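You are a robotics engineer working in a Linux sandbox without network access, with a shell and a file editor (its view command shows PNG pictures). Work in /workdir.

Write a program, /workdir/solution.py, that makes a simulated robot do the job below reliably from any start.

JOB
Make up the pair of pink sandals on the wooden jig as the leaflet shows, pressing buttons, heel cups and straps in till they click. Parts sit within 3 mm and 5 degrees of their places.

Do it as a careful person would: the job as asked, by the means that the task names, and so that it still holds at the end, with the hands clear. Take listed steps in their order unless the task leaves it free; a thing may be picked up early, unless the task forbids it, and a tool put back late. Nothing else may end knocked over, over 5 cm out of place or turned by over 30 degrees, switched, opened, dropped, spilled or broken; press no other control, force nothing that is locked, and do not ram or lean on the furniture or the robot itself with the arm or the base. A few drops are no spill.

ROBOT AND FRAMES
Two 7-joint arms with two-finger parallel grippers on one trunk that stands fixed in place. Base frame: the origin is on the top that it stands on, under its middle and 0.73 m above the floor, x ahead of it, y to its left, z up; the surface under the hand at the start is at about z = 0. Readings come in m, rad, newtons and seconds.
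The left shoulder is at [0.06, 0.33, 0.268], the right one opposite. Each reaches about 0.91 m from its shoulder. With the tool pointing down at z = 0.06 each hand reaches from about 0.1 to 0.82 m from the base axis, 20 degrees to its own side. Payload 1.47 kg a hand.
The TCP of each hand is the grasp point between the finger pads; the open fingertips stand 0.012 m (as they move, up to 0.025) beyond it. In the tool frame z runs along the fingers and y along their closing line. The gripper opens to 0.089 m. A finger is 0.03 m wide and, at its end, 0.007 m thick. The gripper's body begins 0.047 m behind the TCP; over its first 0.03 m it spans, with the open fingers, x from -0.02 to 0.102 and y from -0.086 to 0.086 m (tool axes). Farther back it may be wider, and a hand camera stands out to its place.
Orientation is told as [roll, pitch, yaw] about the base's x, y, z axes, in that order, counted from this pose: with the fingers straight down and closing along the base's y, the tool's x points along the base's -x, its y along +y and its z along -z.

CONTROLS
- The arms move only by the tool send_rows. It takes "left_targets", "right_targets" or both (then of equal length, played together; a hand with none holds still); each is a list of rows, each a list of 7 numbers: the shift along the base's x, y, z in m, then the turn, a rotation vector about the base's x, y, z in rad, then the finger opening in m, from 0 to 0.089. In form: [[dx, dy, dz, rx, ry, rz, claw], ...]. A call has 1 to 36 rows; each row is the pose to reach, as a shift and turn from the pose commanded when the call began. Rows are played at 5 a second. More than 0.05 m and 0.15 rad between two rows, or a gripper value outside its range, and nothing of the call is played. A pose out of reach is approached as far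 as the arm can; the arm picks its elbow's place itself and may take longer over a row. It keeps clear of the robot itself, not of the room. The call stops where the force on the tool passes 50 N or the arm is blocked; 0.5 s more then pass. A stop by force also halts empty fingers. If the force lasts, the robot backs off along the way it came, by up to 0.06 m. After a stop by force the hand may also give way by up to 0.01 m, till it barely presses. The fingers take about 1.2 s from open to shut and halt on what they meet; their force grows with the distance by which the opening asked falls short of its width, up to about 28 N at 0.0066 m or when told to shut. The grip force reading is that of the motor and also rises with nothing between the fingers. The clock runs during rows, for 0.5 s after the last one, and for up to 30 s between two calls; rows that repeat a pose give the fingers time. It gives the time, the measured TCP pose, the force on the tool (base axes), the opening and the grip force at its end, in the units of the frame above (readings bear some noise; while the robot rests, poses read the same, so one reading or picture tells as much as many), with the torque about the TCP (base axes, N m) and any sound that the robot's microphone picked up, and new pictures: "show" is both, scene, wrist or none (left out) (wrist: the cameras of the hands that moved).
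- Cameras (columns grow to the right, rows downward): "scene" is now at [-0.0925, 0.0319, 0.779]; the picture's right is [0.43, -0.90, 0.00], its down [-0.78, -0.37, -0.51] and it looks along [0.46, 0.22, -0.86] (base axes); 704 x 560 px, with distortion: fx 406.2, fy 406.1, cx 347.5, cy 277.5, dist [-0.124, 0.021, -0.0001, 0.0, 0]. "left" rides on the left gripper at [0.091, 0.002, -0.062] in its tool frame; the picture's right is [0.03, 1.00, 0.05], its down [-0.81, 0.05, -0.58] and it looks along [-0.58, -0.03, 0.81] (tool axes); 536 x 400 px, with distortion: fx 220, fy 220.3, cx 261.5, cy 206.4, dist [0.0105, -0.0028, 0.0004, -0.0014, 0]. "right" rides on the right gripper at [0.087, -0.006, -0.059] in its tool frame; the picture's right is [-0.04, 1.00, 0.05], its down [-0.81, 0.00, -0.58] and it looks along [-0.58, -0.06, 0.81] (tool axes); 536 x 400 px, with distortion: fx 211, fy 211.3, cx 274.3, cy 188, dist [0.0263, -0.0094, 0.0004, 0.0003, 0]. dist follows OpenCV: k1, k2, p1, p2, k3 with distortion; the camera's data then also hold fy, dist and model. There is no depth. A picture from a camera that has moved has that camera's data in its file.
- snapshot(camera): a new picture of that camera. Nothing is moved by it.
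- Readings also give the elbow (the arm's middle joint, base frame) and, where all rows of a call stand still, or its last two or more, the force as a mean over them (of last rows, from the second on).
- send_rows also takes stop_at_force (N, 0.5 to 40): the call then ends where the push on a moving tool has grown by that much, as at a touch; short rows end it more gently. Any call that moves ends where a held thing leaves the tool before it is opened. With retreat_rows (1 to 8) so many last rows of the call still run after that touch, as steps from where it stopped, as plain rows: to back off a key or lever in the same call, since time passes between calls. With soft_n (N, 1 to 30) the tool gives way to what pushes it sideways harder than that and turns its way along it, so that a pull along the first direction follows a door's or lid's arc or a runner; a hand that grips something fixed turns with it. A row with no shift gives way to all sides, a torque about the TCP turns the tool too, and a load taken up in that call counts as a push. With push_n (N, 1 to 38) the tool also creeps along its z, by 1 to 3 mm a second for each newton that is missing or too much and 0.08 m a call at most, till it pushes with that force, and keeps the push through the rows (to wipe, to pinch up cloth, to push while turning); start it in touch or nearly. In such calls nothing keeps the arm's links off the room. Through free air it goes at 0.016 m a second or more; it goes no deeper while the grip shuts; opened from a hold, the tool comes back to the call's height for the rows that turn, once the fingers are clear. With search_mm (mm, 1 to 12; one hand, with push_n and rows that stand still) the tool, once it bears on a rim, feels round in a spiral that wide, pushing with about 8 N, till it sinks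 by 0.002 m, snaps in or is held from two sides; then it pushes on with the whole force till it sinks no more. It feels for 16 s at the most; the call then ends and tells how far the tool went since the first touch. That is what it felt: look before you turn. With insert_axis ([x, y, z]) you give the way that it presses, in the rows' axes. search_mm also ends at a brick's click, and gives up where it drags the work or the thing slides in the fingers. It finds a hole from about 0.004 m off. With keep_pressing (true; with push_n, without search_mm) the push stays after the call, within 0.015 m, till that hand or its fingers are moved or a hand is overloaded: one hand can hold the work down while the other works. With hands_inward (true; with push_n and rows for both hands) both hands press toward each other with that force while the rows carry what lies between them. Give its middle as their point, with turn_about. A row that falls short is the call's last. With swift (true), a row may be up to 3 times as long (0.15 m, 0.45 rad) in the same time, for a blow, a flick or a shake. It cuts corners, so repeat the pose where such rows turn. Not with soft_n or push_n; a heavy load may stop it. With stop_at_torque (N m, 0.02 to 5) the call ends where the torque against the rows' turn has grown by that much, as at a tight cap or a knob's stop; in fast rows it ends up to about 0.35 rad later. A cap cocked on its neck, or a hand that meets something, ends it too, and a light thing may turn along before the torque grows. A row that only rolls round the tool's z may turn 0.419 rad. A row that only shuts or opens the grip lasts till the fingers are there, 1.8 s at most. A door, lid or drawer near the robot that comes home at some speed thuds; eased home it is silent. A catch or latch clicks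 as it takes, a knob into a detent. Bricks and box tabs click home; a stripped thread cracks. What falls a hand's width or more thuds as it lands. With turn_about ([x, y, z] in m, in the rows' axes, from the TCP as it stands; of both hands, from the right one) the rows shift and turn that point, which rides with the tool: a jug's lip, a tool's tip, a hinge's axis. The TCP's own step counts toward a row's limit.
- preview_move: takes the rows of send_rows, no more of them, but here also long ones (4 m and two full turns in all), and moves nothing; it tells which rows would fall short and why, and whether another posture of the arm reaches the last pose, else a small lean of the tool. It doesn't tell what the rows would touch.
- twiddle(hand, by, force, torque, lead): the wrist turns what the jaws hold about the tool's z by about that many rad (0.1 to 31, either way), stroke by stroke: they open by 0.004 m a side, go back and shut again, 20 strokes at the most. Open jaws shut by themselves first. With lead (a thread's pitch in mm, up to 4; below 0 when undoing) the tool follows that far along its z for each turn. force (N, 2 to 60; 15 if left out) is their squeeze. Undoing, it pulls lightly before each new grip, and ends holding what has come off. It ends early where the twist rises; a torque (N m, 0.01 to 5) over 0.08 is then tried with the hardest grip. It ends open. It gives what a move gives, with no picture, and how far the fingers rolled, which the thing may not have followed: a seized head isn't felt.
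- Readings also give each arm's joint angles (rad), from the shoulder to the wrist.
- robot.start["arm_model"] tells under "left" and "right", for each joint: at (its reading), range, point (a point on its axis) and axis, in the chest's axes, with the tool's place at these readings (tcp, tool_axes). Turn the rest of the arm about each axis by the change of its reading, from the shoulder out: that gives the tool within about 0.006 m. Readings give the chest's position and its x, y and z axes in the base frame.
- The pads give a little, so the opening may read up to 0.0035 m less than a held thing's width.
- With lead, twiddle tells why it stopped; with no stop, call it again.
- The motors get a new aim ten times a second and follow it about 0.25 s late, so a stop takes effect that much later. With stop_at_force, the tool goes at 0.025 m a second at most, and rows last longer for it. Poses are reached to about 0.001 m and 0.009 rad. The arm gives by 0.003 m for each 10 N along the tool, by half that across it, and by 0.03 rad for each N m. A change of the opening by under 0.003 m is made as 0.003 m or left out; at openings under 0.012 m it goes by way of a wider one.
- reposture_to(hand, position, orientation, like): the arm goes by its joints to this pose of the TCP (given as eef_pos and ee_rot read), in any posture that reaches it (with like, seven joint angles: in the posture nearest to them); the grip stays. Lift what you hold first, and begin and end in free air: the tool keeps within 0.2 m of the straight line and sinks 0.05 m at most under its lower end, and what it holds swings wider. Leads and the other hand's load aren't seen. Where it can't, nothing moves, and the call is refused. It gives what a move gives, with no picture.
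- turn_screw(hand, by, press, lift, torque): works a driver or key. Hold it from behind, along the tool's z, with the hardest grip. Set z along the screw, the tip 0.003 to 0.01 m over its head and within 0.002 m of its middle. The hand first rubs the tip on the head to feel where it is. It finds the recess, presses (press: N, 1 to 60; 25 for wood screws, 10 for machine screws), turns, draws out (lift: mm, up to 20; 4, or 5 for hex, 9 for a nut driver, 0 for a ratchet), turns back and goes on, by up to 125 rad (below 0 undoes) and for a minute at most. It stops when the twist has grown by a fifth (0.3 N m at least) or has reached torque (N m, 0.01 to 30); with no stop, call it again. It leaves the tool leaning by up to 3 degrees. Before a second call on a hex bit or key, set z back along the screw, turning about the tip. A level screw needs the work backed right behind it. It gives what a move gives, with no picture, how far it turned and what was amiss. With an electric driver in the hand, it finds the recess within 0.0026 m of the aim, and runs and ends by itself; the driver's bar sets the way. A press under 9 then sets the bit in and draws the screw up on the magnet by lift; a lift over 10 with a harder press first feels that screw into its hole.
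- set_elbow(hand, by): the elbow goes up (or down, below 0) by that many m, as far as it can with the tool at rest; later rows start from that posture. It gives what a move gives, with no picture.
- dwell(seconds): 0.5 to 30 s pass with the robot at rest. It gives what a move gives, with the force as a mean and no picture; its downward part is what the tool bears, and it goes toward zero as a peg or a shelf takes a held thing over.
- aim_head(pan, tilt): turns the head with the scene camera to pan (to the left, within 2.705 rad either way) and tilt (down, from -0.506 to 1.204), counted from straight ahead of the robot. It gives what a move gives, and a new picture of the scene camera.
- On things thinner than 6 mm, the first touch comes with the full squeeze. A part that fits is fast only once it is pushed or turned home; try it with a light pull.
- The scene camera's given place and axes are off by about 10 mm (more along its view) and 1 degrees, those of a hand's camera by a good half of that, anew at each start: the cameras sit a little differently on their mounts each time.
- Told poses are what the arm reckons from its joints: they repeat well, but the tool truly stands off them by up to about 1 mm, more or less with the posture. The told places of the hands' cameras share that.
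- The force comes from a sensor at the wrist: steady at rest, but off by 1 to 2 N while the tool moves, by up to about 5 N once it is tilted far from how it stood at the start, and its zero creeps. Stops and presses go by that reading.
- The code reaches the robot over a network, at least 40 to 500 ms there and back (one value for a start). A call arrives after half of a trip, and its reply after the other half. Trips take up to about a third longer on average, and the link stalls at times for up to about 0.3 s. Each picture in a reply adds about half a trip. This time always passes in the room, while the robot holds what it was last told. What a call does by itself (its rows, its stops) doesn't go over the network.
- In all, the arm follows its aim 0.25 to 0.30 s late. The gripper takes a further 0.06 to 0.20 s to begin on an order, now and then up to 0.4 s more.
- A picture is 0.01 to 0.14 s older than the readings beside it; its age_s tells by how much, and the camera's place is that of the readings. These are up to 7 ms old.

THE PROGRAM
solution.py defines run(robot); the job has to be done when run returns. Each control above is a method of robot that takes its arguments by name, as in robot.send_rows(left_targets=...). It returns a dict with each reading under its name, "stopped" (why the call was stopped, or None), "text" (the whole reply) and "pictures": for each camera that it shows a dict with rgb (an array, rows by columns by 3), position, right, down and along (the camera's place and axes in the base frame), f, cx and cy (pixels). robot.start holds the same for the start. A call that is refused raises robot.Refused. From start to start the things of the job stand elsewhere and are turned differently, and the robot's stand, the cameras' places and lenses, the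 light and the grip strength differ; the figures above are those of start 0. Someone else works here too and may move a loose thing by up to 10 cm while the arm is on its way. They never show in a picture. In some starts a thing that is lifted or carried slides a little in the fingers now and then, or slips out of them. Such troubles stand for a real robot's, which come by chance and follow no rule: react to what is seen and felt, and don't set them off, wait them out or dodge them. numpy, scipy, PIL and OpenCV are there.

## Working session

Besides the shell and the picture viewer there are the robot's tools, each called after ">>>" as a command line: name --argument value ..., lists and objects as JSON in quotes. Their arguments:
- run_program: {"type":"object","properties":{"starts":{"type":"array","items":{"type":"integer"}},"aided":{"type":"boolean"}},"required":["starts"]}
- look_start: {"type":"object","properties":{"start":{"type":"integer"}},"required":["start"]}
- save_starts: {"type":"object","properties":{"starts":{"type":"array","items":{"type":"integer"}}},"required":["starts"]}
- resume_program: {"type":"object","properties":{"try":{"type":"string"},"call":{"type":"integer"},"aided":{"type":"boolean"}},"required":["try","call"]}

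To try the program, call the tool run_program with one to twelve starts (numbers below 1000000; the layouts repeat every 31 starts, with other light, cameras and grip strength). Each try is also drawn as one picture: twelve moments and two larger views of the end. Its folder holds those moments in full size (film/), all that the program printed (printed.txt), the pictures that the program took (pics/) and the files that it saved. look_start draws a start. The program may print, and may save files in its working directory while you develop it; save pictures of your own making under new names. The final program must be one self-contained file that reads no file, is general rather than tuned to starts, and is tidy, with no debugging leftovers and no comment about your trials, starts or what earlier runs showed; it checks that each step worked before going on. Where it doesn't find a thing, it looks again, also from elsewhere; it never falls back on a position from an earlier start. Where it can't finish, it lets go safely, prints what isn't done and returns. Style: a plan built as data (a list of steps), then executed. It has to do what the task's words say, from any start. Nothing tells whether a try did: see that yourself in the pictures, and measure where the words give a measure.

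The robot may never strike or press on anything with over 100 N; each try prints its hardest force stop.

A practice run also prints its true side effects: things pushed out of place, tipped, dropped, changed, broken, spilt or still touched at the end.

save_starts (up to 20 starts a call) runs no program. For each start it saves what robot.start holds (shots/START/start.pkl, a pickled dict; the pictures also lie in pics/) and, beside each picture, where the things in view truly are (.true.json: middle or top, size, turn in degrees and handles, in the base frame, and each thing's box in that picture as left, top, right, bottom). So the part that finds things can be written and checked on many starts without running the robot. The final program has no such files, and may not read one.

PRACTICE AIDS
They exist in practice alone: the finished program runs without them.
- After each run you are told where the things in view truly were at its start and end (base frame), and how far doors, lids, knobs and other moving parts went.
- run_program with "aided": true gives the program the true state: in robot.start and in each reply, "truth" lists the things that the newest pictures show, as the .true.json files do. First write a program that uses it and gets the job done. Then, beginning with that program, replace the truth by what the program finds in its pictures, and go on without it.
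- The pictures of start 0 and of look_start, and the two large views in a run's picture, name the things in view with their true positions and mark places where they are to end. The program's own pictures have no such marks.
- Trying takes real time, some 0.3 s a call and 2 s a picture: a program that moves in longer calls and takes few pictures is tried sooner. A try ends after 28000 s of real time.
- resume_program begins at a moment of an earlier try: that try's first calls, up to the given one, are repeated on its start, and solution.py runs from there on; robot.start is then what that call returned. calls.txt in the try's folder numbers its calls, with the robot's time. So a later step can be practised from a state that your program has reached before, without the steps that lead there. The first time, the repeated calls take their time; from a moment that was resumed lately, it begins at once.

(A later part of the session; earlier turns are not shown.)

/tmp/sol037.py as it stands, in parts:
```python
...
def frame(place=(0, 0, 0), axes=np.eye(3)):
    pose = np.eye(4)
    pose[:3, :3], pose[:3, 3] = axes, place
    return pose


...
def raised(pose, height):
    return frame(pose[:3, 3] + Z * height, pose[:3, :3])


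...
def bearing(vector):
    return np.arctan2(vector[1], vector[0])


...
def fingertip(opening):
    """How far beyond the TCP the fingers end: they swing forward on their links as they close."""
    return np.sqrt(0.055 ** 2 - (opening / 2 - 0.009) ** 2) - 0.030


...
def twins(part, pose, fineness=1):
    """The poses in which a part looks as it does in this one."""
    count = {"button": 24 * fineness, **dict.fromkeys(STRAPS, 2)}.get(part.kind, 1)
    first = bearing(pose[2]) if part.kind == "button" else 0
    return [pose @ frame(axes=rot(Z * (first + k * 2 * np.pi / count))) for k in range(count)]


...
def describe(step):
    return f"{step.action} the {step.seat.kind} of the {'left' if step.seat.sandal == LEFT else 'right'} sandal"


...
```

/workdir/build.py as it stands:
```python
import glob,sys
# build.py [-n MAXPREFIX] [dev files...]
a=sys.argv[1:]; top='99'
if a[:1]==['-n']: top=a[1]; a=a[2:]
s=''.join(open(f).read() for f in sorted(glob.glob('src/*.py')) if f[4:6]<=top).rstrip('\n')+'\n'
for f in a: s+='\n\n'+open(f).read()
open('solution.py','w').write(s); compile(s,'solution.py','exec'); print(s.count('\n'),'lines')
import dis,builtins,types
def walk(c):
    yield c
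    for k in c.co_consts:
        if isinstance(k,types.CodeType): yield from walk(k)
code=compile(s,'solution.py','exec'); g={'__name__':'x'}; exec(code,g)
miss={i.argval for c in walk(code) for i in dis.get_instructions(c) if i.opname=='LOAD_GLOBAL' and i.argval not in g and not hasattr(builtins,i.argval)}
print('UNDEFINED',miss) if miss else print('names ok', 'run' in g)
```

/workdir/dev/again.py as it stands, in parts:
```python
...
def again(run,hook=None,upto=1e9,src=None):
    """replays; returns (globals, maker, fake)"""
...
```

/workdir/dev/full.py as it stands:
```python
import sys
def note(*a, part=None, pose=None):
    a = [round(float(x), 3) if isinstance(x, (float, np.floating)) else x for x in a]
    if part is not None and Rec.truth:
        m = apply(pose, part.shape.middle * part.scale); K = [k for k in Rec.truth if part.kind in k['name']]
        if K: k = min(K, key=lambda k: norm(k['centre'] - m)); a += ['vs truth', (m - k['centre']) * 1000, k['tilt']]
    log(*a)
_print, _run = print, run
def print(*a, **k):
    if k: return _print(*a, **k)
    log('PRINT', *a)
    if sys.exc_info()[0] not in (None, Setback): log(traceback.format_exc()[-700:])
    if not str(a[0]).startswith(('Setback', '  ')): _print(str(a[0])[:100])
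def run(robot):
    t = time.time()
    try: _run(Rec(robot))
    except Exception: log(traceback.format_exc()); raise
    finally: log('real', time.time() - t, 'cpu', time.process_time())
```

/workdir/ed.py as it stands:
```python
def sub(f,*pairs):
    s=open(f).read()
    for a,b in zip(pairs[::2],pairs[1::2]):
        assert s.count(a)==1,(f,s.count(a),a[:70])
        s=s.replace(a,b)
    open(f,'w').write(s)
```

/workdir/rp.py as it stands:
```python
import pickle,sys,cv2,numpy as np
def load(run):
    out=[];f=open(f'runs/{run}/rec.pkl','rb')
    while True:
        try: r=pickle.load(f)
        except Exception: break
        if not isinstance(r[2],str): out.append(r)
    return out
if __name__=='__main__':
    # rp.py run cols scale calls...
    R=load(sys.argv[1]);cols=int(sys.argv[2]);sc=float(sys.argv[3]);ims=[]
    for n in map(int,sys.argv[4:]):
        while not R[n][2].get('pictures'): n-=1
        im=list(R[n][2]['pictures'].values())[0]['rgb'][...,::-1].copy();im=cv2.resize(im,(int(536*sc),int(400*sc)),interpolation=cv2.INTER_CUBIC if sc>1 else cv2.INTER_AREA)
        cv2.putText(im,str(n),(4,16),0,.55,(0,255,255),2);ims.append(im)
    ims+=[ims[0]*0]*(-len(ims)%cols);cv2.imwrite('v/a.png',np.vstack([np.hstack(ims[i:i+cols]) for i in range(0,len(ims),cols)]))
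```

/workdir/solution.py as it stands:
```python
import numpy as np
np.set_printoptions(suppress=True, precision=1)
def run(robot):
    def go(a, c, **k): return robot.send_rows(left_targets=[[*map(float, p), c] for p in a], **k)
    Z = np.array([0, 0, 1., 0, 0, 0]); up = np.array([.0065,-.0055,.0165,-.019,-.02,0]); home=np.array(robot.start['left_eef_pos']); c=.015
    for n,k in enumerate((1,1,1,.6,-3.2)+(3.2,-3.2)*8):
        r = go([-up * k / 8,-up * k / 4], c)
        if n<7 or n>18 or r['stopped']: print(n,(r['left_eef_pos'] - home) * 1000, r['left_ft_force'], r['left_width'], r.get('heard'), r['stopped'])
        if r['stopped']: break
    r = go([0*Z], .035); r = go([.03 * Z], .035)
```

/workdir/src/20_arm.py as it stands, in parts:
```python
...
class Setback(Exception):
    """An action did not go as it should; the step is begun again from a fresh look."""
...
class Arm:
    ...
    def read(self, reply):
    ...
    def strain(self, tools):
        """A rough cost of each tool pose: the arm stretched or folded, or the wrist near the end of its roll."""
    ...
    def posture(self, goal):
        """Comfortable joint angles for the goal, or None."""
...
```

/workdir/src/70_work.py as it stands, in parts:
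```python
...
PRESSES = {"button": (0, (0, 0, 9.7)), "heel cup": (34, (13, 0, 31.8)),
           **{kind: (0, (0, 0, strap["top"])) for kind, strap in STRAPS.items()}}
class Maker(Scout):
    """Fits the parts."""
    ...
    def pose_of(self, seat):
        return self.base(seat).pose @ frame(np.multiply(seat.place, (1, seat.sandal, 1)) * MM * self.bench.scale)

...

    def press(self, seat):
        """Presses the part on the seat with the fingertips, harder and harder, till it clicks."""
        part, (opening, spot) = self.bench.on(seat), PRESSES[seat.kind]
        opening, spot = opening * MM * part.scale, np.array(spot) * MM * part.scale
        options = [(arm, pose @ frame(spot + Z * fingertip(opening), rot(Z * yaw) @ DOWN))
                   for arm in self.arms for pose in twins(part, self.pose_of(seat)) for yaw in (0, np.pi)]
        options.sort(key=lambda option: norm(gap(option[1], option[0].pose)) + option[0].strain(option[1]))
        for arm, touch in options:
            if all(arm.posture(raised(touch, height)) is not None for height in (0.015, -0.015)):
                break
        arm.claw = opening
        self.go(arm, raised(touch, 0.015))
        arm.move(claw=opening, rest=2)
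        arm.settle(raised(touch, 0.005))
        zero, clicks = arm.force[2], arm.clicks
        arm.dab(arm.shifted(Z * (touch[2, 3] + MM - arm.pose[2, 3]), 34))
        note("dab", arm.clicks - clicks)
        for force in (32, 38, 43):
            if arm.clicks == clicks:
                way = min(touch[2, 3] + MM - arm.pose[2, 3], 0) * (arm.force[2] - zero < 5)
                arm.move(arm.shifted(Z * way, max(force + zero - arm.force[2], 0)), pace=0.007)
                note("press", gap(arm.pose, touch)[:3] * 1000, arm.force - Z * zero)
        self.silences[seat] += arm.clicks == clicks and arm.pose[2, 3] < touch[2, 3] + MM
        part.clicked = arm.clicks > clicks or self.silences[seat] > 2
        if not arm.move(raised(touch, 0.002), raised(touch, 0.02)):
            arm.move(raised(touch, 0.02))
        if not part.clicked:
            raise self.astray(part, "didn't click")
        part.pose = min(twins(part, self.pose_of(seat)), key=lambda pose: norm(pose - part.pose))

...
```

```bash
cd /workdir && cat src/60_plan.py src/50_bench.py; cat dev/rec.py; cat lg.py; cat dev/again.py
```

```text
# ---------------------------------------------------------------- choosing grips

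# Where a part can be pinched, in mm: the middle between the fingers, their closing line, the width between
# them, the half length and height of the patch that they bear on, and how far aside of it they may be set.
# Only the first pinch of a kind holds it well enough to fit it; the others serve to move or turn it.
Pinch = namedtuple("Pinch", "middle closing width patch asides", defaults=[(0,)])
PINCHES = {(kind, side): [Pinch((x, y * side, THICKNESS[kind] / 2), rot(Z * side * yaw * DEG) @ Y, width,
                                (14, THICKNESS[kind] / 2))
                          for x, y, yaw, width in ((-23, 2.6, 2.7, 54.8), (36, 0, 0, 70.4), (-45, 1.5, 3, 54.3))]
           for kind in SOLES for side in SIDES}
PINCHES.update({("outsole", side): PINCHES["outsole", side] + [
    Pinch((DOWELS[1][0], DOWELS[1][1] * side, 23), closing, 6.1, (4, 11)) for closing in (X, Y)] for side in SIDES})
ASIDES = 0, -6, 6, -12, 12
PINCHES["button", 0] = [Pinch((0, 0, 4), Y, 23, (4, 4), ASIDES)]
PINCHES["heel cup", 0] = [
    Pinch((10, 0, 11), Y, 45.2, (12, 10), ASIDES),
    *(Pinch((13, CUP_RADIUS * side, 12), Y, 4, (11, 10)) for side in SIDES),
    *(Pinch((3.7, 3.5 * side, 10), rot(Z * side * 43.6 * DEG) @ X, 56, (5, 9)) for side in SIDES)]
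PINCHES["buckle strap", 0] = [
    Pinch((0, 0, 6), Y, 45.5, (9.5, 5.5), ASIDES),
    *(Pinch((0, 17 * side, 20), X, 19, (4, 12)) for side in SIDES),
    *(Pinch((0, 20.7 * side, 3), Y, 4.4, (9.5, 7), (-6, 6)) for side in SIDES),
    *(Pinch((0, -6 * side, 18.5), rot(X * side * -31 * DEG) @ Z, 60.7, (5, 6)) for side in SIDES)]
PINCHES["flower strap", 0] = [
    Pinch((0, 0, 5), Y, 61.2, (9.5, 4.5), ASIDES),
    *(Pinch((0, 26 * side, 12), X, 19, (4, 8)) for side in SIDES),
    *(Pinch((0, 28.5 * side, 1), Y, 4.4, (9.5, 5), (-9, 9)) for side in SIDES),
    Pinch((0, 0, 26.4), Z, 14.3, (15, 9.5))]
CLEARANCE, HOVER = 1.4 * MM, 0.06

Transfer = namedtuple("Transfer", "arm pose grip width target final cost")
Stroke = namedtuple("Stroke", "arm first last cost")


def twins(part, pose, fineness=1):
    """The poses in which a part looks as it does in this one."""
    count = {"button": 24 * fineness, **dict.fromkeys(STRAPS, 2)}.get(part.kind, 1)
    first = bearing(pose[2]) if part.kind == "button" else 0
    return [pose @ frame(axes=rot(Z * (first + k * 2 * np.pi / count))) for k in range(count)]


@functools.cache
class Grips:
    """Every way to hold a kind of part: the tool's pose in the part's frame, and what speaks against it."""

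    def __init__(self, kind, side, scale):
        rows = [(*row, number == 0) for number, pinch in enumerate(PINCHES[kind, side])
                for row in self.variants(SHAPES[kind, side], scale, pinch, 3.5 if number == 0 else 2)]
        self.poses, self.widths, self.costs, self.firm = map(np.array, zip(*rows))
        self.costs += (0.5 + 0.7 * (kind not in SOLES)) * ~self.firm + 0.4 * (self.widths < 0.01) * (kind in SOLES)
        hands = {width: hand_points(width) for width in set(self.widths)}
        self.fingers, self.bodies = (np.array([apply(pose, hands[width][k]) for pose, width, *_ in rows])
                                     for k in (0, 1))

    @staticmethod
    def variants(shape, scale, pinch, fineness):
        """The pose, width and cost of the pinch at each angle and depth at which the fingers miss the rest."""
        width, middle = pinch.width * scale, np.array(pinch.middle) * scale
        patch = np.array([(x * pinch.patch[0], 0, z * pinch.patch[1])
                          for x in np.linspace(-1, 1, 9) for z in np.linspace(-1, 1, 9)]) * scale
        coming = X if pinch.closing[2] > 0.5 else Z
        for angle, flip in itertools.product(np.arange(-180, 180, 15) * DEG, (0, np.pi)):
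            turn = rot(Y * angle) @ rot(Z * flip)
            axes = np.c_[np.cross(coming, pinch.closing), pinch.closing, -coming] @ turn
            x, _, z = (patch @ turn).T
            rest = (shape.skin / MM * scale - middle) @ axes
            across, out, along = rest[abs(rest[:, 1]) > width / 2 + 1.2].T
            depths = np.arange(z.max() - 2, z.min() + 2, -max(1.2, z.max() / fineness))
            for depth, aside in itertools.product(depths, pinch.asides):
                share = np.mean(((15.5 - abs(x - aside)).clip(0, 1)) * (depth + 0.5 - z).clip(0, 1))
                sweep = width / 2 + PLAY / MM + np.interp(depth - along, (0, 18, 30, 41), (9, 11, 18, 29))
                if share > 0.2 and not ((abs(across - aside) < 16.5) & (along < depth + 1) & (abs(out) < sweep)).any():
                    pose = frame((middle + axes @ (aside, 0, depth)) * MM, axes) @ frame(-Z * fingertip(width * MM))
                    yield pose, width * MM, 1 + 1.5 * (1 - share) ** 2 + 0.01 * abs(aside)


class Planner:
    """Finds the safest chain of transfers that brings a part from where it lies to its seat."""

    def __init__(self, bench, arms, part, mishaps):
        self.bench, self.arms, self.part, self.mishaps = bench, arms, part, mishaps
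        self.relief, self.grips = Relief(bench, part), Grips(part.kind, part.side, part.scale)

    def hardship(self, tools, bodies):
        """For each arm, what speaks against each of these tool poses; bodies are the points of the hand in them."""
        cost = 0.4 * np.arccos(-tools[:, 2, 2].clip(-1, 1)) ** 2
        cost += np.interp(self.relief.sunk(bodies, NEAR), (-0.02, -0.006), (0, 0.3), right=np.inf)
        cost += np.interp(self.relief.sunk(bodies, WIDE), (-0.01, 0.02), (0, 0.5))
        costs = [cost + np.interp(arm.intrusion(bodies + Z * HOVER / 2), (-0.07, -0.011), (0, 0.8), right=np.inf)
                 + arm.strain(tools) for arm in self.arms]
        for arm, tool in self.mishaps:
            near, alike = norm((tools - tool)[:, :3, 3], axis=1) < 0.04, (tools * tool)[:, :3, :3].sum((1, 2)) > 2.85
            costs[self.arms.index(arm)] += near * (0.25 + 0.6 * alike)
        return np.array(costs)

    def costs(self, pose, bare=False):
        """The cost of each arm and grip with the part at this pose, and how much too low the fingers would be."""
        tools = pose @ self.grips.poses
        costs, low = np.full((len(self.arms), len(tools)), np.inf, np.float32), np.zeros(len(tools), np.float32)
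        chosen = np.flatnonzero(tools[:, 2, 2] < -np.cos(68 * DEG))
        if bare:
            deep = self.bench.table - pose[2, 3] - (self.grips.fingers[chosen] @ pose[2, :3]).min(1)
            close = deep
        else:
            fingers = apply(pose, self.grips.fingers[chosen])
            deep, close = self.relief.sunk(fingers, SNUG), self.relief.sunk(fingers, NEAR)
        low[chosen] = (deep + CLEARANCE).clip(0)
        bodies = apply(pose, self.grips.bodies[chosen]) + Z * low[chosen, None, None]
        costs[:, chosen] = self.hardship(tools[chosen], bodies)
        costs[:, chosen] += np.interp(close - low[chosen], (-CLEARANCE, 0.005), (0, 0.4))
        return costs, low

    def taking(self, pose):
        costs, low = self.costs(pose)
        return costs + np.interp(low, (0, 0.1 * MM, 2 * MM), (0, 0.5, 3), right=np.inf)

    def fitting(self, pose):
        lean = np.arccos(-self.grips.poses[:, 2, 2].clip(-1, 1))
        return self.taking(pose) + np.where(self.grips.firm & (lean < 20 * DEG), 5 * lean, np.inf)

    def stages(self):
        """Poses in which the part could rest on the bare top."""
        poses, shape = [], self.part.shape
        spots = self.relief.free_spots(shape.radius * (0.85 if self.part.kind in SOLES else 1) + 0.005, self.arms, 9)
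        for spot, up, yaw in itertools.product(spots, RESTS[self.part.kind], np.arange(0, 360, 30) * DEG):
            turn = rot(Z * yaw) @ levelling(up)
            foot = np.r_[turn[:2] @ shape.middle, (shape.solid @ turn[2]).min()] * self.part.scale
            poses.append(frame(spot - foot, turn))
        return poses

    def awkwardness(self, arm, tool):
        """What the arm's real posture adds to the cost of a tool pose."""
        joints = arm.posture(tool)
        if joints is None or arm.posture(raised(tool, HOVER)) is None:
            return np.inf
        pivots = arm.chain(joints)[1]
        forearm = np.vstack(np.linspace(pivots[5], pivots[3], 7)[:, None] + 0.05 * np.array([X, Y, Z, -X, -Y, -Z]))
        return (np.interp(self.relief.sunk(forearm, WIDE), (-0.06, -0.015), (0, 0.6), right=np.inf)
                + np.interp(norm(forearm[:, :2], axis=1).min(), (0.04, 0.08), (0.6, 0), np.inf)
                + abs(joints[2]) + 0.1 * abs(joints[4]))

    def cheapest(self, poses, taking, putting, starts, seats):
        """The first transfer of the cheapest chain from one of the first poses to one of the last; or None."""
        weighed = np.zeros(taking.shape, bool)
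        for _ in range(150):
            values = np.r_[np.full(len(poses) - seats, np.inf), np.zeros(seats)].astype(np.float32)
            for _ in range(4):
                onward = putting + values[:, None, None]
                totals = taking + (onward.min(0) + self.grips.costs).astype(np.float32)
                values[starts:-seats] = totals[starts:-seats].min((1, 2), initial=np.inf)
            state = totals[:starts].min((1, 2)).argmin()
            cost, ends = totals[state].min(), []
            if np.isinf(cost):
                break
            while state < len(poses) - seats and len(ends) < 8:
                arm, grip = np.unravel_index(totals[state].argmin(), totals.shape[1:])
                ends += [(state, arm, grip), (onward[:, arm, grip].argmin(), arm, grip)]
                state = ends[-1][0]
            added = 0
            for state, arm, grip in [end for end in ends if not weighed[end]]:
                extra = self.awkwardness(self.arms[arm], poses[state] @ self.grips.poses[grip])
                alike = state, arm, (self.grips.poses * self.grips.poses[grip])[:, :3, :3].sum((1, 2)) > 2.99
                taking[alike], putting[alike], weighed[alike] = taking[alike] + extra, putting[alike] + extra, True
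                added += extra
            if added < 0.25:
                (state, arm, grip), (target, *_) = ends[:2]
                return Transfer(self.arms[arm], poses[state], self.grips.poses[grip], self.grips.widths[grip],
                                poses[target], len(ends) == 2, cost + added)
        return None

    def transfer(self, seat):
        """The next transfer on the way to the seat's pose; or None."""
        starts, seats = twins(self.part, self.part.pose), twins(self.part, seat)
        first, last = [self.taking(pose) for pose in starts], [self.fitting(pose) for pose in seats]
        costs = np.array(first + last, np.float32)
        direct = self.cheapest(starts + seats, costs, costs.copy(), len(starts), len(seats))
        if direct and direct.cost < 2.6:
            return direct
        stages = self.stages()
        staged = [self.costs(pose, bare=True) for pose in stages]
        first, last = list(costs[:len(starts)]), list(costs[len(starts):])
        taking = first + [cost + np.where(low > 0, np.inf, 0) for cost, low in staged] + last
        putting = first + [cost + np.interp(low, (0, 0.014), (0, 3), right=np.inf) for cost, low in staged] + last
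        return self.cheapest(starts + stages + seats, np.array(taking, np.float32), np.array(putting, np.float32),
                             len(starts), len(seats)) or direct

    def strokes(self, way, length):
        """The strokes of the closed fingers that push the part so far this way, from behind or from its hollow."""
        part, (fingers, body) = self.part, hand_points(0)
        turns = np.array([rot(Z * heading * DEG) @ rot(Y * lean * DEG) @ rot(Z * roll * DEG) @ DOWN for heading, lean, roll
                          in itertools.product(range(0, 360, 20), (5, 20, 35, 50), range(0, 360, 45))])
        tools = np.array([frame(-turn @ fingers[(fingers @ turn[2]).argmin()], turn) for turn in turns])
        rear = ((part.middle - part.skin) @ way)[abs((part.middle - part.skin) @ np.cross(Z, way)) < 0.025].max()
        for back in (0, rear + 0.01, rear + 0.025):
            start = np.r_[part.middle[:2], part.skin[:, 2].min() + 2 * CLEARANCE] - back * way
            poses = [frame(start + share * (back + length) * way) @ tools for share in (0, 0.5, 1)]
            tips, bodies = ([points @ turns.swapaxes(1, 2) + pose[:, None, :3, 3] for pose in poses]
                            for points in (fingers, body))
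            aside = abs((poses[0] @ (0, 0, 0.02, 1))[:, :3] @ np.cross(Z, way) - part.middle @ np.cross(Z, way))
            costs = np.max(list(map(self.hardship, poses, bodies)), 0) + 3 * turns[:, 2, 2] + 40 * aside
            for arm, number in np.argwhere(np.isfinite(costs) & (self.relief.sunk(np.hstack(tips), SNUG) < 0)):
                yield Stroke(self.arms[arm], poses[0][number], poses[-1][number], costs[arm, number])

    def stroke(self):
        """The best stroke that slides the part to where it is easier to take, however it turns; or None."""
        part, whole, fingers, strokes = self.part, Relief(self.bench), hand_points(0)[0], []
        for heading, length in itertools.product(np.arange(0, 360, 30) * DEG, (0.03, 0.06)):
            way = rot(Z * heading) @ X
            if self.relief.sunk(np.vstack([part.skin + share * length * way for share in (0.5, 1)]), SNUG) < 0.005:
                onward = np.mean([min(self.taking(nudged(part.pose, np.r_[length * way, 0, 0, yaw])).min(), 4)
                                  for yaw in (-0.6, 0, 0.6)])
                strokes += [stroke._replace(cost=stroke.cost + onward) for stroke in self.strokes(way, length)]
        strokes = (stroke for stroke in sorted(strokes, key=lambda stroke: stroke.cost)
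                   if whole.sunk(apply(stroke.first, fingers), NEAR) < 0)
        return next((stroke for stroke in itertools.islice(strokes, 200)
                     if max(self.awkwardness(stroke.arm, tool) for tool in (stroke.first, stroke.last)) < 0.8), None)


# ---------------------------------------------------------------- the bench

KIT = Counter({("button", 0): 4, **{(kind, 0): 2 for kind in UPPERS},
               **{key: 1 for key in itertools.product(SOLES, SIDES)}})
WORK_AREA = (-0.1, -0.65), (0.98, 1.078)
WALL_GAP, CLUTTER_HEIGHT = 0.045, 0.06
MARGINS = SNUG, NEAR, WIDE = 0, 0.0075, 0.02


class Bench:
    """The jig, the racks, the parts that have been found, and a chart of everything else.

    For each cell, the chart has the height of what stands there (heights) or may stand there (doubts),
    whether a part can be put down there (usable), and how likely a dropped one would be lost (hazards).
    """

    def __init__(self, jig, parts):
        self.jig, self.parts, self.racks = jig, parts, []
        self.scale, self.table = jig.scale, jig.pose[2, 3]
        self.grid = Grid((-0.7, -1.1), (0.5, 1.1), 0.0025, self.jig.pose)
        self.places = self.grid.places(np.stack(np.indices(self.grid.size), -1))
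        self.heights = np.zeros(self.grid.size, np.float32)
        self.doubts = self.usable = self.hazards = self.heights

    @property
    def missing(self):
        return KIT - Counter((part.kind, part.side) for part in self.parts)

    def lacks(self, kinds):
        return any(kind in kinds for kind, _ in self.missing)

    def admit(self, found, least):
        """Adds those of the found parts that are missing, the surest first."""
        for part in sorted(found, key=lambda part: -part.score):
            twice = any(other.kind == part.kind and norm(other.middle - part.middle) < 0.012 for other in self.parts)
            if part.score > least and (part.kind, part.side) in self.missing and not twice:
                self.parts.append(part)

    def take_stock(self, views, low, high):
        """Adds those missing parts that the views show between two corners."""
        found = []
        for level in LEVELS:
            if self.lacks(SOLES):
                found += find_soles(views, low, high, self.jig, self.parts, *level)
                self.admit(found, SURE)
        for material, kinds in COLOURED.items():
            search = find_small_parts(views, material, low, high, self.jig, self.parts)
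            while self.lacks(kinds) and (part := next(search, None)):
                found.append(part)
                if part.skin[:, 2].min() < self.table + 0.016:  # one that seems to float may be a trick of the views
                    self.admit([part], SURE)
        self.admit(found, LIKELY)

    def clutter(self, views, known):
        """The cells that don't look like the bare top, although none of the known things is in the way."""
        votes, weights = 0, 1e-6
        for view in views:
            colours, weight = view.flatten(np.dstack([view.rgb, cover(view, known)]), self.grid, 0.006)
            red, green, blue = np.log(colours[..., :3] + 10).transpose(2, 0, 1)
            weight = cv2.erode(weight ** 3 * (colours[..., 3] == 0), None)
            smooth = cv2.morphologyEx(green, cv2.MORPH_GRADIENT, np.ones((3, 3))) < 0.15
            votes, weights = votes + weight * smooth * (np.hypot(red - green, blue - green) < 0.22), weights + weight
        strange = ndimage.binary_closing((votes / weights < 0.3) & (weights > 0.01), iterations=2)
        return ndimage.binary_opening(strange, iterations=4)

    def chart(self, views, arms):
        """Charts the racks, other loose things, and the leaflets that lean in a row against the wall."""
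        self.racks, leaflet = find_racks(views, self.jig), find_leaflet(views, self.jig)
        clutter = self.clutter(views, self.parts + self.racks + [self.jig, leaflet])
        for part in self.parts + self.racks:
            clutter &= ~self.grid.hull(part.skin)
        depth, width, top = np.multiply(LEAFLET_SIZE, MM * leaflet.scale)
        x, y, _ = apply(inv(leaflet.pose), self.places).transpose(2, 0, 1)
        own = (x / depth).clip(0, 1) * top * (abs(y) < width / 2 + self.grid.step)
        x, y, _ = apply(inv(self.jig.pose), self.places).transpose(2, 0, 1)
        x -= (inv(self.jig.pose) @ leaflet.pose)[0, 3]
        middles = np.array([part.middle for part in self.parts + [self.jig]])
        spread = abs(apply(inv(self.jig.pose), middles)[:, 1]).max() + 0.1
        others = (x / depth).clip(0, 1) * top * (abs(y) > spread)
        self.heights = np.maximum.reduce([own, others, (x > depth + WALL_GAP) | (abs(y) > abs(y).max() - 0.01)])
        self.doubts = CLUTTER_HEIGHT * clutter * (own == 0)
        self.hazards = ndimage.gaussian_filter(1.0 * ((x > 0) | clutter | (abs(y) > spread)), 0.075 / self.grid.step)
        self.usable = self.grid.hull(np.vstack([middles] + [arm.shoulder for arm in arms])) & (abs(y) < spread - 0.1)

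    def on(self, seat):
        return next((part for part in self.parts if part.seat == seat), None)

    def on_jig(self, part):
        return (abs(apply(inv(self.jig.pose), part.middle)[:2]) < np.multiply(JIG_SIZE, MM * self.scale / 2)).all()

    def confirm(self, views, part, least, slack=1):
        """Whether the views show the part about where it is thought to be; if so, its pose is put right."""
        screens = [other.triangles for other in self.parts if other is not part
                   and norm(other.middle - part.middle) < other.shape.radius + part.shape.radius + 0.05]
        lean = 0.001 if part.kind in (*SOLES, "jig") else 0.01
        slack = (.003, .003, .0004 * slack, lean * slack, lean * slack, .04 * (part.kind != "button"), 0)
        fit = Fit(views, part.shape, part.pose, part.scale, slack, screens=screens)
        note("confirm", part.kind, fit.score, fit.count, gap(fit.pose, part.pose) * 1000, part=part, pose=fit.pose)
        if fit.score < least or fit.count < 12:
            return False
        if part.kind == "button":
            seen = Part(part.kind, 0, fit)
            if button_by_hole(views, seen, screens) is not seen:
                return False
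        part.pose = fit.pose
        return True


class Relief:
    """How high the bench is everywhere, with all parts on it but one, and that grown by some margins."""

    def __init__(self, bench, without=None):
        self.bench, heights = bench, np.zeros(bench.grid.size, np.float32)
        triangles = np.vstack([part.triangles for part in [bench.jig, *bench.racks, *bench.parts]
                               if part is not without])
        triangles = triangles[np.argsort(triangles[..., 2].max(1))]
        for corners, top in zip(bench.grid.cells(triangles)[..., ::-1].copy(), triangles[..., 2].max(1)):
            cv2.fillConvexPoly(heights, corners, top - bench.table)
        heights = np.maximum(heights, bench.heights).astype(np.float32)
        self.levels = {}
        for margin, doubt in zip(MARGINS, (0, 0.4, 1)):
            disc = cv2.getStructuringElement(cv2.MORPH_ELLIPSE, (2 * round(margin / bench.grid.step) + 1,) * 2)
            self.levels[margin] = cv2.dilate(np.maximum(heights, doubt * bench.doubts, dtype=np.float32), disc)

    def sunk(self, points, margin):
        """For each set of points, how deep the deepest lies in the relief."""
        cells = self.bench.grid.cells(points)
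        return (self.levels[margin][cells[..., 0], cells[..., 1]] - points[..., 2]).max(-1) + self.bench.table

    def free_spots(self, radius, arms, count):
        """Places spread over the bare top, each with at least this much room around it."""
        taken = (self.levels[NEAR] > MM) | (arms[0].intrusion(self.bench.places[:, :, None]) > -0.04)
        room = ndimage.distance_transform_edt(~taken) * self.bench.grid.step * self.bench.usable
        merit = np.where(room > radius, room.clip(0, radius + 0.04), -np.inf)
        merit -= 0.1 * norm(self.bench.places - self.bench.jig.middle, axis=2)
        spots = []
        while len(spots) < count and np.isfinite(merit.max()):
            spots.append(self.bench.places.reshape(-1, 3)[merit.argmax()])
            merit[norm(self.bench.places - spots[-1], axis=2) < 0.08] = -np.inf
        return spots


import pickle, time, traceback
np.set_printoptions(suppress=True, precision=2, linewidth=200)
LOG = open('log.txt', 'w')
def log(*a):
    print(f'[{Rec.n} t{Rec.t:.0f}]', *a, file=LOG, flush=True)
class Rec:
    n = 0; t = 0
    def __init__(s, r):
        s.r = r; s.start = r.start; s.Refused = r.Refused; s.f = open('rec.pkl', 'wb'); pickle.dump(('start', {}, dict(r.start)), s.f); Rec.truth = r.start.get('truth'); Rec.last = r.start
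    def __getattr__(s, name):
        def call(**kw):
            try: r = getattr(s.r, name)(**kw)
            except s.r.Refused as e:
                pickle.dump((name, kw, str(e)), s.f); log('REFUSED', name, str(e)); raise
            Rec.n += 1; Rec.t = r.get('t', Rec.t); pickle.dump((name, kw, dict(r)), s.f); s.f.flush()
            if r.get('pictures'): Rec.truth = r.get('truth')
            if 't' in r:
                Rec.last = r
                extra = [l for l in r['text'].split('\n') if not l.startswith(('t:', 'left_', 'right_', 'chest', 'head', 'stops so', 'left joints', 'right joints'))]
                if extra: log('  >', ' | '.join(extra)[:260])
            elif name == 'preview_move' and 'short' in r['text']: log('  >', r['text'][:200])
            return r
        return call
import sys,re
# lg.py run [from to] [-a]: compact log; default only problems
a=[x for x in sys.argv[1:] if x!='-a'];full='-a' in sys.argv or len(a)>1;lo,hi=(int(a[1]),int(a[2])) if len(a)>2 else (0,1e9)
seen={};step='';n=0
for l in open(f'runs/{a[0]}/log.txt'):
    m=re.match(r'\[(\d+) t\d+\] (.*)',l)
    if not m: print(l.rstrip()[:160]);continue
    k,s=int(m[1]),re.sub(' +',' ',m[2]).replace('[ ','[').replace(' ]',']').replace('np.float64','')
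    s=re.sub(r'stopped in row \d+ \(\w+ hand\): ','',s);s=re.sub(r'; the commanded pose.*','',s);s=re.sub(r'row (\d+)(, \d+)*, (\d+) \(row \d+:',r'\1-\3 (',s)
    s=re.sub(r'( \| )?hardest press of base, trunk or arm so far: \d+ N','',s)
    if s.strip()=='>' or not lo<=k<=hi or 'as much as was asked' in s: continue
    if not full:
        if s.startswith('====='): step=s[6:].replace('the ','').replace(' sandal','');continue
        if not s.startswith(('PRINT','real','stock','!','REF')): continue
        s=s.replace('PRINT ','').replace('Setback: ','')+(' <'+step+'>' if step else '');step=''
    key=re.sub(r'[-\d. ]+','',s)
    if s.startswith('>') or not full:
        seen[key]=seen.get(key,0)+1
        if seen[key]>3: continue
    print(k,s[:170]);n+=1
    if n>70: print('...');break
import pickle,os,sys,time,numpy as np
from rp import load
np.set_printoptions(suppress=True,precision=2,linewidth=200)
class Done(BaseException): pass
class Fake:
    class Refused(Exception): pass
    def __init__(s,run,upto=1e9): s.R=load(run);s.start=s.R[0][2];s.i=0;s.n=0;s.upto=upto;s.truth=None
    def __getattr__(s,name):
        def call(**kw):
            s.i+=1
            if s.i>=len(s.R) or s.n>=s.upto: raise Done
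            nm,_,r=s.R[s.i]
            if nm!=name: print('DIVERGED at',s.n,nm,name);raise Done
            if isinstance(r,str): raise s.Refused(r)
            s.n+=1
            if r.get('pictures'): s.truth=r.get('truth')
            return r
        return call
def again(run,hook=None,upto=1e9,src=None):
    """replays; returns (globals, maker, fake)"""
    s=open(src or f'runs/{run}/solution.py').read().split('\n\nimport pickle, time, traceback')[0]
    g=sys.modules['__main__'].__dict__;keep=g.get('note');exec(s,g);g['note']=keep or (lambda *a,**k:None);F=Fake(run,upto);M=[]
    init=g['Maker'].__init__
    def i2(self,r): init(self,r);M.append(self)
    g['Maker'].__init__=i2
    if hook: hook(F)
    try: g['run'](F)
    except Done: pass
    return M[0],F
```

```bash
cd /workdir && python build.py dev/rec.py dev/full.py && ls runs | tail -22 && python lg.py 037_start119 && cat t19.py && ls t5*.py t6*.py 2>/dev/null; df -h /workdir | tail -1
```

```text
2049 lines
names ok True
036_start114
036_start115
036_start116
037_start117
037_start119
037_start121
037_start122
037_start144
037_start145
038_start117
039_start117
040_start117
041_start117
042_start117
043_start117
044_start117
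045_start117
046_start117
047_start117
048_start117
049_start117
050_start117
54 stock -0.004 180.006 Counter() [('buckle strap', (0.55)), ('button', (0.46))] <place outsole of left>
107 stock -0.003 179.415 Counter() [('flower strap', (0.58))]
381 a pose is beyond the left arm's reach <press button of right>
381 a pose is beyond the left arm's reach <press button of right>
381 a pose is beyond the left arm's reach <press button of right>
385 Not done: press the button of the right sandal; place the button of the right sandal; press the button of the right sandal; place the heel cup of the left sandal; press t
385 real 749.7084164619446 cpu 79.755265819
exec(open('dev/again.py').read())
import copy
run=sys.argv[1];OUT=[]
def hook(F):
    t=Planner.transfer
    Arm.__getstate__=lambda s:{k:v for k,v in s.__dict__.items() if k!='robot'}
    def tr(self,seat):
        r=t(self,seat)
        if r is None: print(F.n,'NONE',self.part.middle*1000);pickle.dump((self.bench,self.arms,self.part,seat,LAST[0]),open(f'/tmp/stuck{F.n}.pkl','wb'))
        return r
    Planner.transfer=tr
    ts=Bench.take_stock;LAST=[0];TR={}
    def t2(self,views,lo,hi):
        LAST[0]=list(views);old=list(self.parts);ts(self,views,lo,hi)
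        T=[k for r in F.R[max(0,F.i-60):F.i+1] if r[0]=='snapshot' for k in r[2]['truth']];o=[]
        for p in self.parts:
            if p in old: continue
            e=min([p.middle-k['centre'] for k in T if p.kind in k['name']],key=norm,default=np.ones(3))
            o.append((p.kind,p.score,p.evidence/(p.score-.35),e*1000))
            if norm(e)>.0035 or len(views)<7: print(F.n,len(views),p.kind,round(p.score,2),round(o[-1][2]),(e*1000).round(1))
        OUT.append((F.n,len(views),o))
    Bench.take_stock=t2
_p=print
def print(*a):
    if not str(a[0]).startswith('Setback'): _p(*a)
again(run,hook);pickle.dump(OUT,open(f'/tmp/finds_{sys.argv[1]}.pkl','wb'))
t5.py
t50.py
t51.py
t52.py
t53.py
t54.py
t55.py
t56.py
t57.py
t58.py
t59.py
t6.py
/dev/vda        252G   17G   65G  21% /
```

```bash
cd /workdir && cat t59.py; OMP_NUM_THREADS=1 timeout 550 python t59.py 2>&1 | tail -40
```

```text
import rp,sys,glob,numpy as np,pickle
np.set_printoptions(suppress=True,precision=2,linewidth=200)
A=[]
for d in sorted(glob.glob('runs/03[24567]_*')+glob.glob('runs/024_*')):
    R=rp.load(d[5:])
    for n,(name,kw,r) in enumerate(R):
        if name=='send_rows' and kw.get('stop_at_force') in (6,3) and isinstance(r,dict):
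            h='left' if 'left_targets' in kw else 'right';q=r[h+'_joint angles'];e=r[h+'_ee_rot']
            A.append((d[5:],n,q[4],q[5],np.degrees(np.arccos(np.cos(e[0])*np.cos(e[1])))))
    del R
pickle.dump(A,open('/tmp/A.pkl','wb'))
print(len(A),sum(a[4]>40 for a in A))
for a in A:
    if a[3]<.3 or abs(a[2])>1.7: print(a[0],a[1],np.array(a[2:]),end=' | ')
932 94
024_start120 504 [ 0.15 -0.7  44.86] | 024_start93 632 [ 1.81  0.48 59.82] | 024_start93 642 [ 1.08  0.23 30.08] | 024_start94 782 [ 1.71  0.36 29.68] | 024_start95 509 [-0.44  0.25 15.3 ] | 024_start97 323 [ 0.39  0.16 29.22] | 024_start97 634 [ 0.92  0.14 29.28] | 024_start97 807 [ 0.93  0.1  29.22] | 024_start99 452 [-2.3   1.11 60.91] | 024_start99 571 [ 1.65  0.23 29.4 ] | 024_start99 813 [ 1.96  0.95 59.53] | 024_start99 891 [ 1.93  0.62 59.53] | 024_start99 969 [-0.82 -0.38 59.07] | 032_start104 252 [-0.    0.29  4.19] | 032_start104 458 [ 1.76  0.39 29.91] | 034_start106 474 [ 0.65  0.13 15.13] | 034_start106 589 [ 0.06  0.07 60.28] | 034_start108 404 [-1.93  1.18 29.68] | 035_start138 982 [-1.36  0.28 29.51] | 035_start141 374 [ 0.65 -0.1  29.91] | 035_start141 731 [ 1.68  0.29 60.8 ] | 035_start141 741 [-1.06  0.23 29.97] | 036_start111 456 [ 0.17  0.2  30.14] | 036_start111 652 [-2.95  0.78 61.08] | 036_start112 576 [-0.33  0.15 29.51] | 036_start112 702 [-1.97 -1.21 60.1 ] | 036_start112 712 [-2.72 -1.19 29.22] | 036_start114 323 [-0.57 -0.94 44.98] | 036_start115 857 [-1.67  0.28 27.79] | 036_start116 607 [-0.95  0.17 29.91] | 036_start116 682 [-0.93  0.19 30.2 ] | 037_start121 434 [-1.71  0.79 29.51] | 037_start121 579 [ 0.69  0.23 15.81] | 037_start121 846 [-0.2   0.27 12.89] | 037_start122 622 [-0.27  0.21 14.78] | 037_start122 701 [-1.05  0.03 30.09] | 037_start144 436 [ 0.53  0.1  18.22] |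 037_start144 490 [ 0.26  0.07 18.51] | 037_start144 501 [ 0.3   0.07 18.22] | 037_start144 774 [-0.73  0.24 60.1 ] | 037_start144 878 [ 0.24  0.06 29.62] | 037_start144 946 [ 2.45  0.43 57.7 ] | 037_start145 298 [-2.88 -0.78 45.21] | 037_start145 314 [-2.51 -0.9  44.92] | 037_start145 326 [-2.69 -0.95 45.67] | 037_start145 338 [-2.69 -0.95 46.01] | 037_start145 350 [-2.69 -0.94 45.38] | 037_start145 360 [-2.79 -1.26 45.49] | 037_start145 439 [-2.67 -0.87  0.59] | 037_start145 685 [-2.2  -1.07 60.16] | 037_start145 695 [-2.69 -0.66 29.16] | 037_start145 847 [-2.14 -0.97  0.57] | 037_start145 860 [-2.23 -0.9   1.04] | 037_start145 872 [-2.31 -0.88  0.24] | 037_start145 885 [-2.26 -0.89  1.13] | 037_start145 897 [-2.31 -0.88  0.29] | 037_start145 910 [-2.22 -0.93  0.42] | 037_start145 922 [-2.28 -0.91  0.46] | 037_start145 935 [-2.23 -0.93  0.6 ] | 037_start145 947 [-2.29 -0.89  0.54] | 037_start145 960 [-2.24 -0.91  0.7 ] | 037_start145 972 [-2.3  -0.89  0.53] | 037_start145 985 [-2.25 -0.91  1.31] | 037_start145 997 [-2.3  -0.89  0.42] | 037_start145 1010 [-2.25 -0.91  0.42] | 037_start145 1022 [-2.32 -0.89  0.49] | 037_start145 1035 [-2.27 -0.91  1.09] | 037_start145 1047 [-2.29 -0.91  0.9 ] | 037_start145 1060 [-2.25 -0.93  1.28] | 037_start145 1072 [-2.29 -0.91  1.02] | 037_start145 1085 [-2.25 -0.94  1.15] | 
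```

```bash
cd /workdir && cat > t60.py <<'E'
exec(open('dev/again.py').read())
_p=print
def print(*a):
    if not str(a[0]).startswith('Setback'): _p(*a)
M,F=again('037_start119',upto=381)
Arm.__getstate__=lambda s:{k:v for k,v in s.__dict__.items() if k!='robot'}
pickle.dump((M.bench,M.arms),open('/tmp/b119.pkl','wb'))
E
OMP_NUM_THREADS=1 timeout 550 python t60.py 2>&1 | tail; cat > t61.py <<'E'
import pickle,sys
exec(open('solution.py').read().split('\n\nimport pickle, time, traceback')[0]);note=lambda *a,**k:None
np.set_printoptions(suppress=True,precision=2,linewidth=200)
M=Maker.__new__(Maker);M.bench,M.arms=pickle.load(open('/tmp/b119.pkl','rb'))
print(M.bench.jig.pose)
for step in PLAN:
    if step.action!='press':continue
    seat=step.seat;part=next(p for p in M.bench.parts if p.kind==seat.kind)
    opening,spot=PRESSES[seat.kind];opening, spot = opening * MM * part.scale, np.array(spot) * MM * part.scale
    options = [(arm, pose @ frame(spot + Z * fingertip(opening), rot(Z * yaw) @ DOWN)) for arm in M.arms for pose in twins(part, M.pose_of(seat)) for yaw in (0, np.pi)]
    print(describe(step),M.pose_of(seat)[:3,3])
    o=set()
    for arm,t in options:
        ok=[arm.posture(raised(t,h)) is not None for h in (.015,0,-.015)]
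        if any(ok): o.add((arm.name[0],int(round(bearing(t[:3,0])/DEG)),''.join(map(str,map(int,ok))),round(float(arm.strain(t)),1)))
    print('   ',len(o),sorted(o) if len(o)<12 else '')
E
OMP_NUM_THREADS=1 python t61.py
```

```text
[[ 0.99 -0.1  -0.    0.33]
 [ 0.1   0.99  0.    0.48]
 [ 0.   -0.    1.   -0.  ]
 [ 0.    0.    0.    1.  ]]
press the button of the left sandal [0.26 0.53 0.04]
    24 
press the button of the left sandal [0.34 0.54 0.04]
    24 
press the button of the right sandal [0.28 0.41 0.04]
    0 []
press the button of the right sandal [0.35 0.42 0.04]
    24 
press the heel cup of the left sandal [0.26 0.53 0.04]
    2 [('l', -175, '111', 0.2), ('l', 5, '111', 0.2)]
press the heel cup of the right sandal [0.28 0.41 0.04]
    2 [('l', -174, '110', 1.1), ('l', 6, '110', 0.6)]
press the buckle strap of the left sandal [0.32 0.54 0.04]
    2 [('l', -175, '111', 0.0), ('l', 5, '111', 0.0)]
press the buckle strap of the right sandal [0.33 0.41 0.04]
    2 [('l', -174, '111', 0.9), ('l', 6, '111', 0.3)]
press the flower strap of the left sandal [0.37 0.54 0.04]
    2 [('l', -175, '111', 0.1), ('l', 5, '111', 0.0)]
press the flower strap of the right sandal [0.38 0.42 0.04]
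    2 [('l', -174, '111', 0.6), ('l', 6, '111', 0.0)]
```

```bash
cd /workdir && python - <<'E'
from ed import sub
sub('src/70_work.py','''    def press(self, seat):
        """Presses the part on the seat with the fingertips, harder and harder, till it clicks."""
        part, (opening, spot) = self.bench.on(seat), PRESSES[seat.kind]
        opening, spot = opening * MM * part.scale, np.array(spot) * MM * part.scale
        options = [(arm, pose @ frame(spot + Z * fingertip(opening), rot(Z * yaw) @ DOWN))
                   for arm in self.arms for pose in twins(part, self.pose_of(seat)) for yaw in (0, np.pi)]
        options.sort(key=lambda option: norm(gap(option[1], option[0].pose)) + option[0].strain(option[1]))
        for arm, touch in options:
            if all(arm.posture(raised(touch, height)) is not None for height in (0.015, -0.015)):
                break
        arm.claw = opening
''','''    def touching(self, part, spot, opening):
        """An arm and a pose of its tool, as upright as it can reach, with the fingertips on a spot of the part."""
        tools = [pose @ frame(spot, rot(Z * yaw) @ rot(Y * lean * DEG) @ DOWN) @ frame(-Z * fingertip(opening))
                 for pose in twins(part, self.pose_of(part.seat)) for yaw in (0, np.pi) for lean in range(-12, 13, 4)]
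        options = list(itertools.product(self.arms, tools))
        efforts = [norm(gap(tool, arm.pose)) + arm.strain(tool) + 2000 * tool[2, 2] for arm, tool in options]
        for arm, tool in (options[number] for number in np.argsort(efforts)):
            if all(arm.posture(raised(tool, height)) is not None for height in (0.015, -0.005)):
                return arm, tool
        raise Setback(f"no hand gets onto the {part.kind}")

    def press(self, seat):
        """Presses the part on the seat with the fingertips, harder and harder, till it clicks."""
        part = self.bench.on(seat)
        opening, spot = (np.multiply(size, MM * part.scale) for size in PRESSES[seat.kind])
        arm, touch = self.touching(part, spot, opening)
        arm.claw = float(opening)
''')
E
python build.py dev/rec.py dev/full.py; cat > t61.py <<'E'
import pickle,sys
exec(open('solution.py').read().split('\n\nimport pickle, time, traceback')[0]);note=lambda *a,**k:None
np.set_printoptions(suppress=True,precision=2,linewidth=200)
M=Maker.__new__(Maker);M.bench,M.arms=pickle.load(open('/tmp/b119.pkl','rb'))
import copy
for step in PLAN:
    if step.action!='press':continue
    seat=step.seat;part=copy.copy(next(p for p in M.bench.parts if p.kind==seat.kind));part.seat=seat
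    opening, spot = (np.multiply(size, MM * part.scale) for size in PRESSES[seat.kind])
    arm,t=M.touching(part,spot,opening)
    print(describe(step),arm.name,t[:3,3],t[:3,0],t[:3,2],arm.posture(t))
E
OMP_NUM_THREADS=1 python t61.py; python - <<'E'
import json,glob,numpy as np
for s in range(31):
    for f in glob.glob(f'/workdir/shots/{s}/pics/*scene.true.json'):
        T=json.load(open(f))
        T=T if isinstance(T,list) else T.get('things',T)
        for k in T:
            if 'jig' in k['name']: print(s,np.round(k['centre'],2)[:2],round(k.get('turn',k.get('yaw',0))),end=' | ')
E
```

```text
2055 lines
names ok True
press the button of the left sandal left [0.26 0.53 0.08] [ 0.97  0.24 -0.  ] [-0. -0. -1.] [-0.79 -0.33 -0.    2.87 -0.    0.61 -0.54]
press the button of the left sandal left [0.34 0.54 0.08] [ 0.97  0.24 -0.  ] [-0. -0. -1.] [-0.64 -0.11 -0.    2.65 -0.    0.6  -0.4 ]
press the button of the right sandal left [0.28 0.41 0.08] [ 0.97  0.24 -0.07] [-0.07 -0.02 -1.  ] [-0.35 -0.52 -0.    2.99 -0.01  0.75 -0.1 ]
press the button of the right sandal left [0.35 0.42 0.08] [0.97 0.24 0.  ] [ 0. -0. -1.] [-0.29 -0.26  0.    2.81  0.    0.6  -0.05]
press the heel cup of the left sandal left [0.28 0.54 0.1 ] [ 1.    0.09 -0.  ] [-0. -0. -1.] [-0.76 -0.37 -0.    2.81 -0.    0.7  -0.67]
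press the heel cup of the right sandal left [0.29 0.41 0.1 ] [0.99 0.1  0.  ] [ 0. -0. -1.] [-0.34 -0.62  0.    2.98  0.    0.78 -0.24]
press the buckle strap of the left sandal left [0.32 0.54 0.11] [ 1.    0.09 -0.  ] [-0. -0. -1.] [-0.69 -0.28 -0.    2.69 -0.    0.73 -0.6 ]
press the buckle strap of the right sandal left [0.33 0.41 0.11] [0.99 0.1  0.  ] [ 0. -0. -1.] [-0.3  -0.48  0.    2.85  0.    0.77 -0.2 ]
press the flower strap of the left sandal left [0.37 0.54 0.1 ] [ 1.    0.09 -0.  ] [-0. -0. -1.] [-0.61 -0.11 -0.    2.56 -0.    0.69 -0.52]
press the flower strap of the right sandal left [0.38 0.42 0.1 ] [0.99 0.1  0.  ] [ 0. -0. -1.] [-0.28 -0.25  0.    2.7   0.    0.69 -0.18]
```

```bash
cd /workdir
cp solution.py /tmp/sol_051.py
```

```text
(no output)
```

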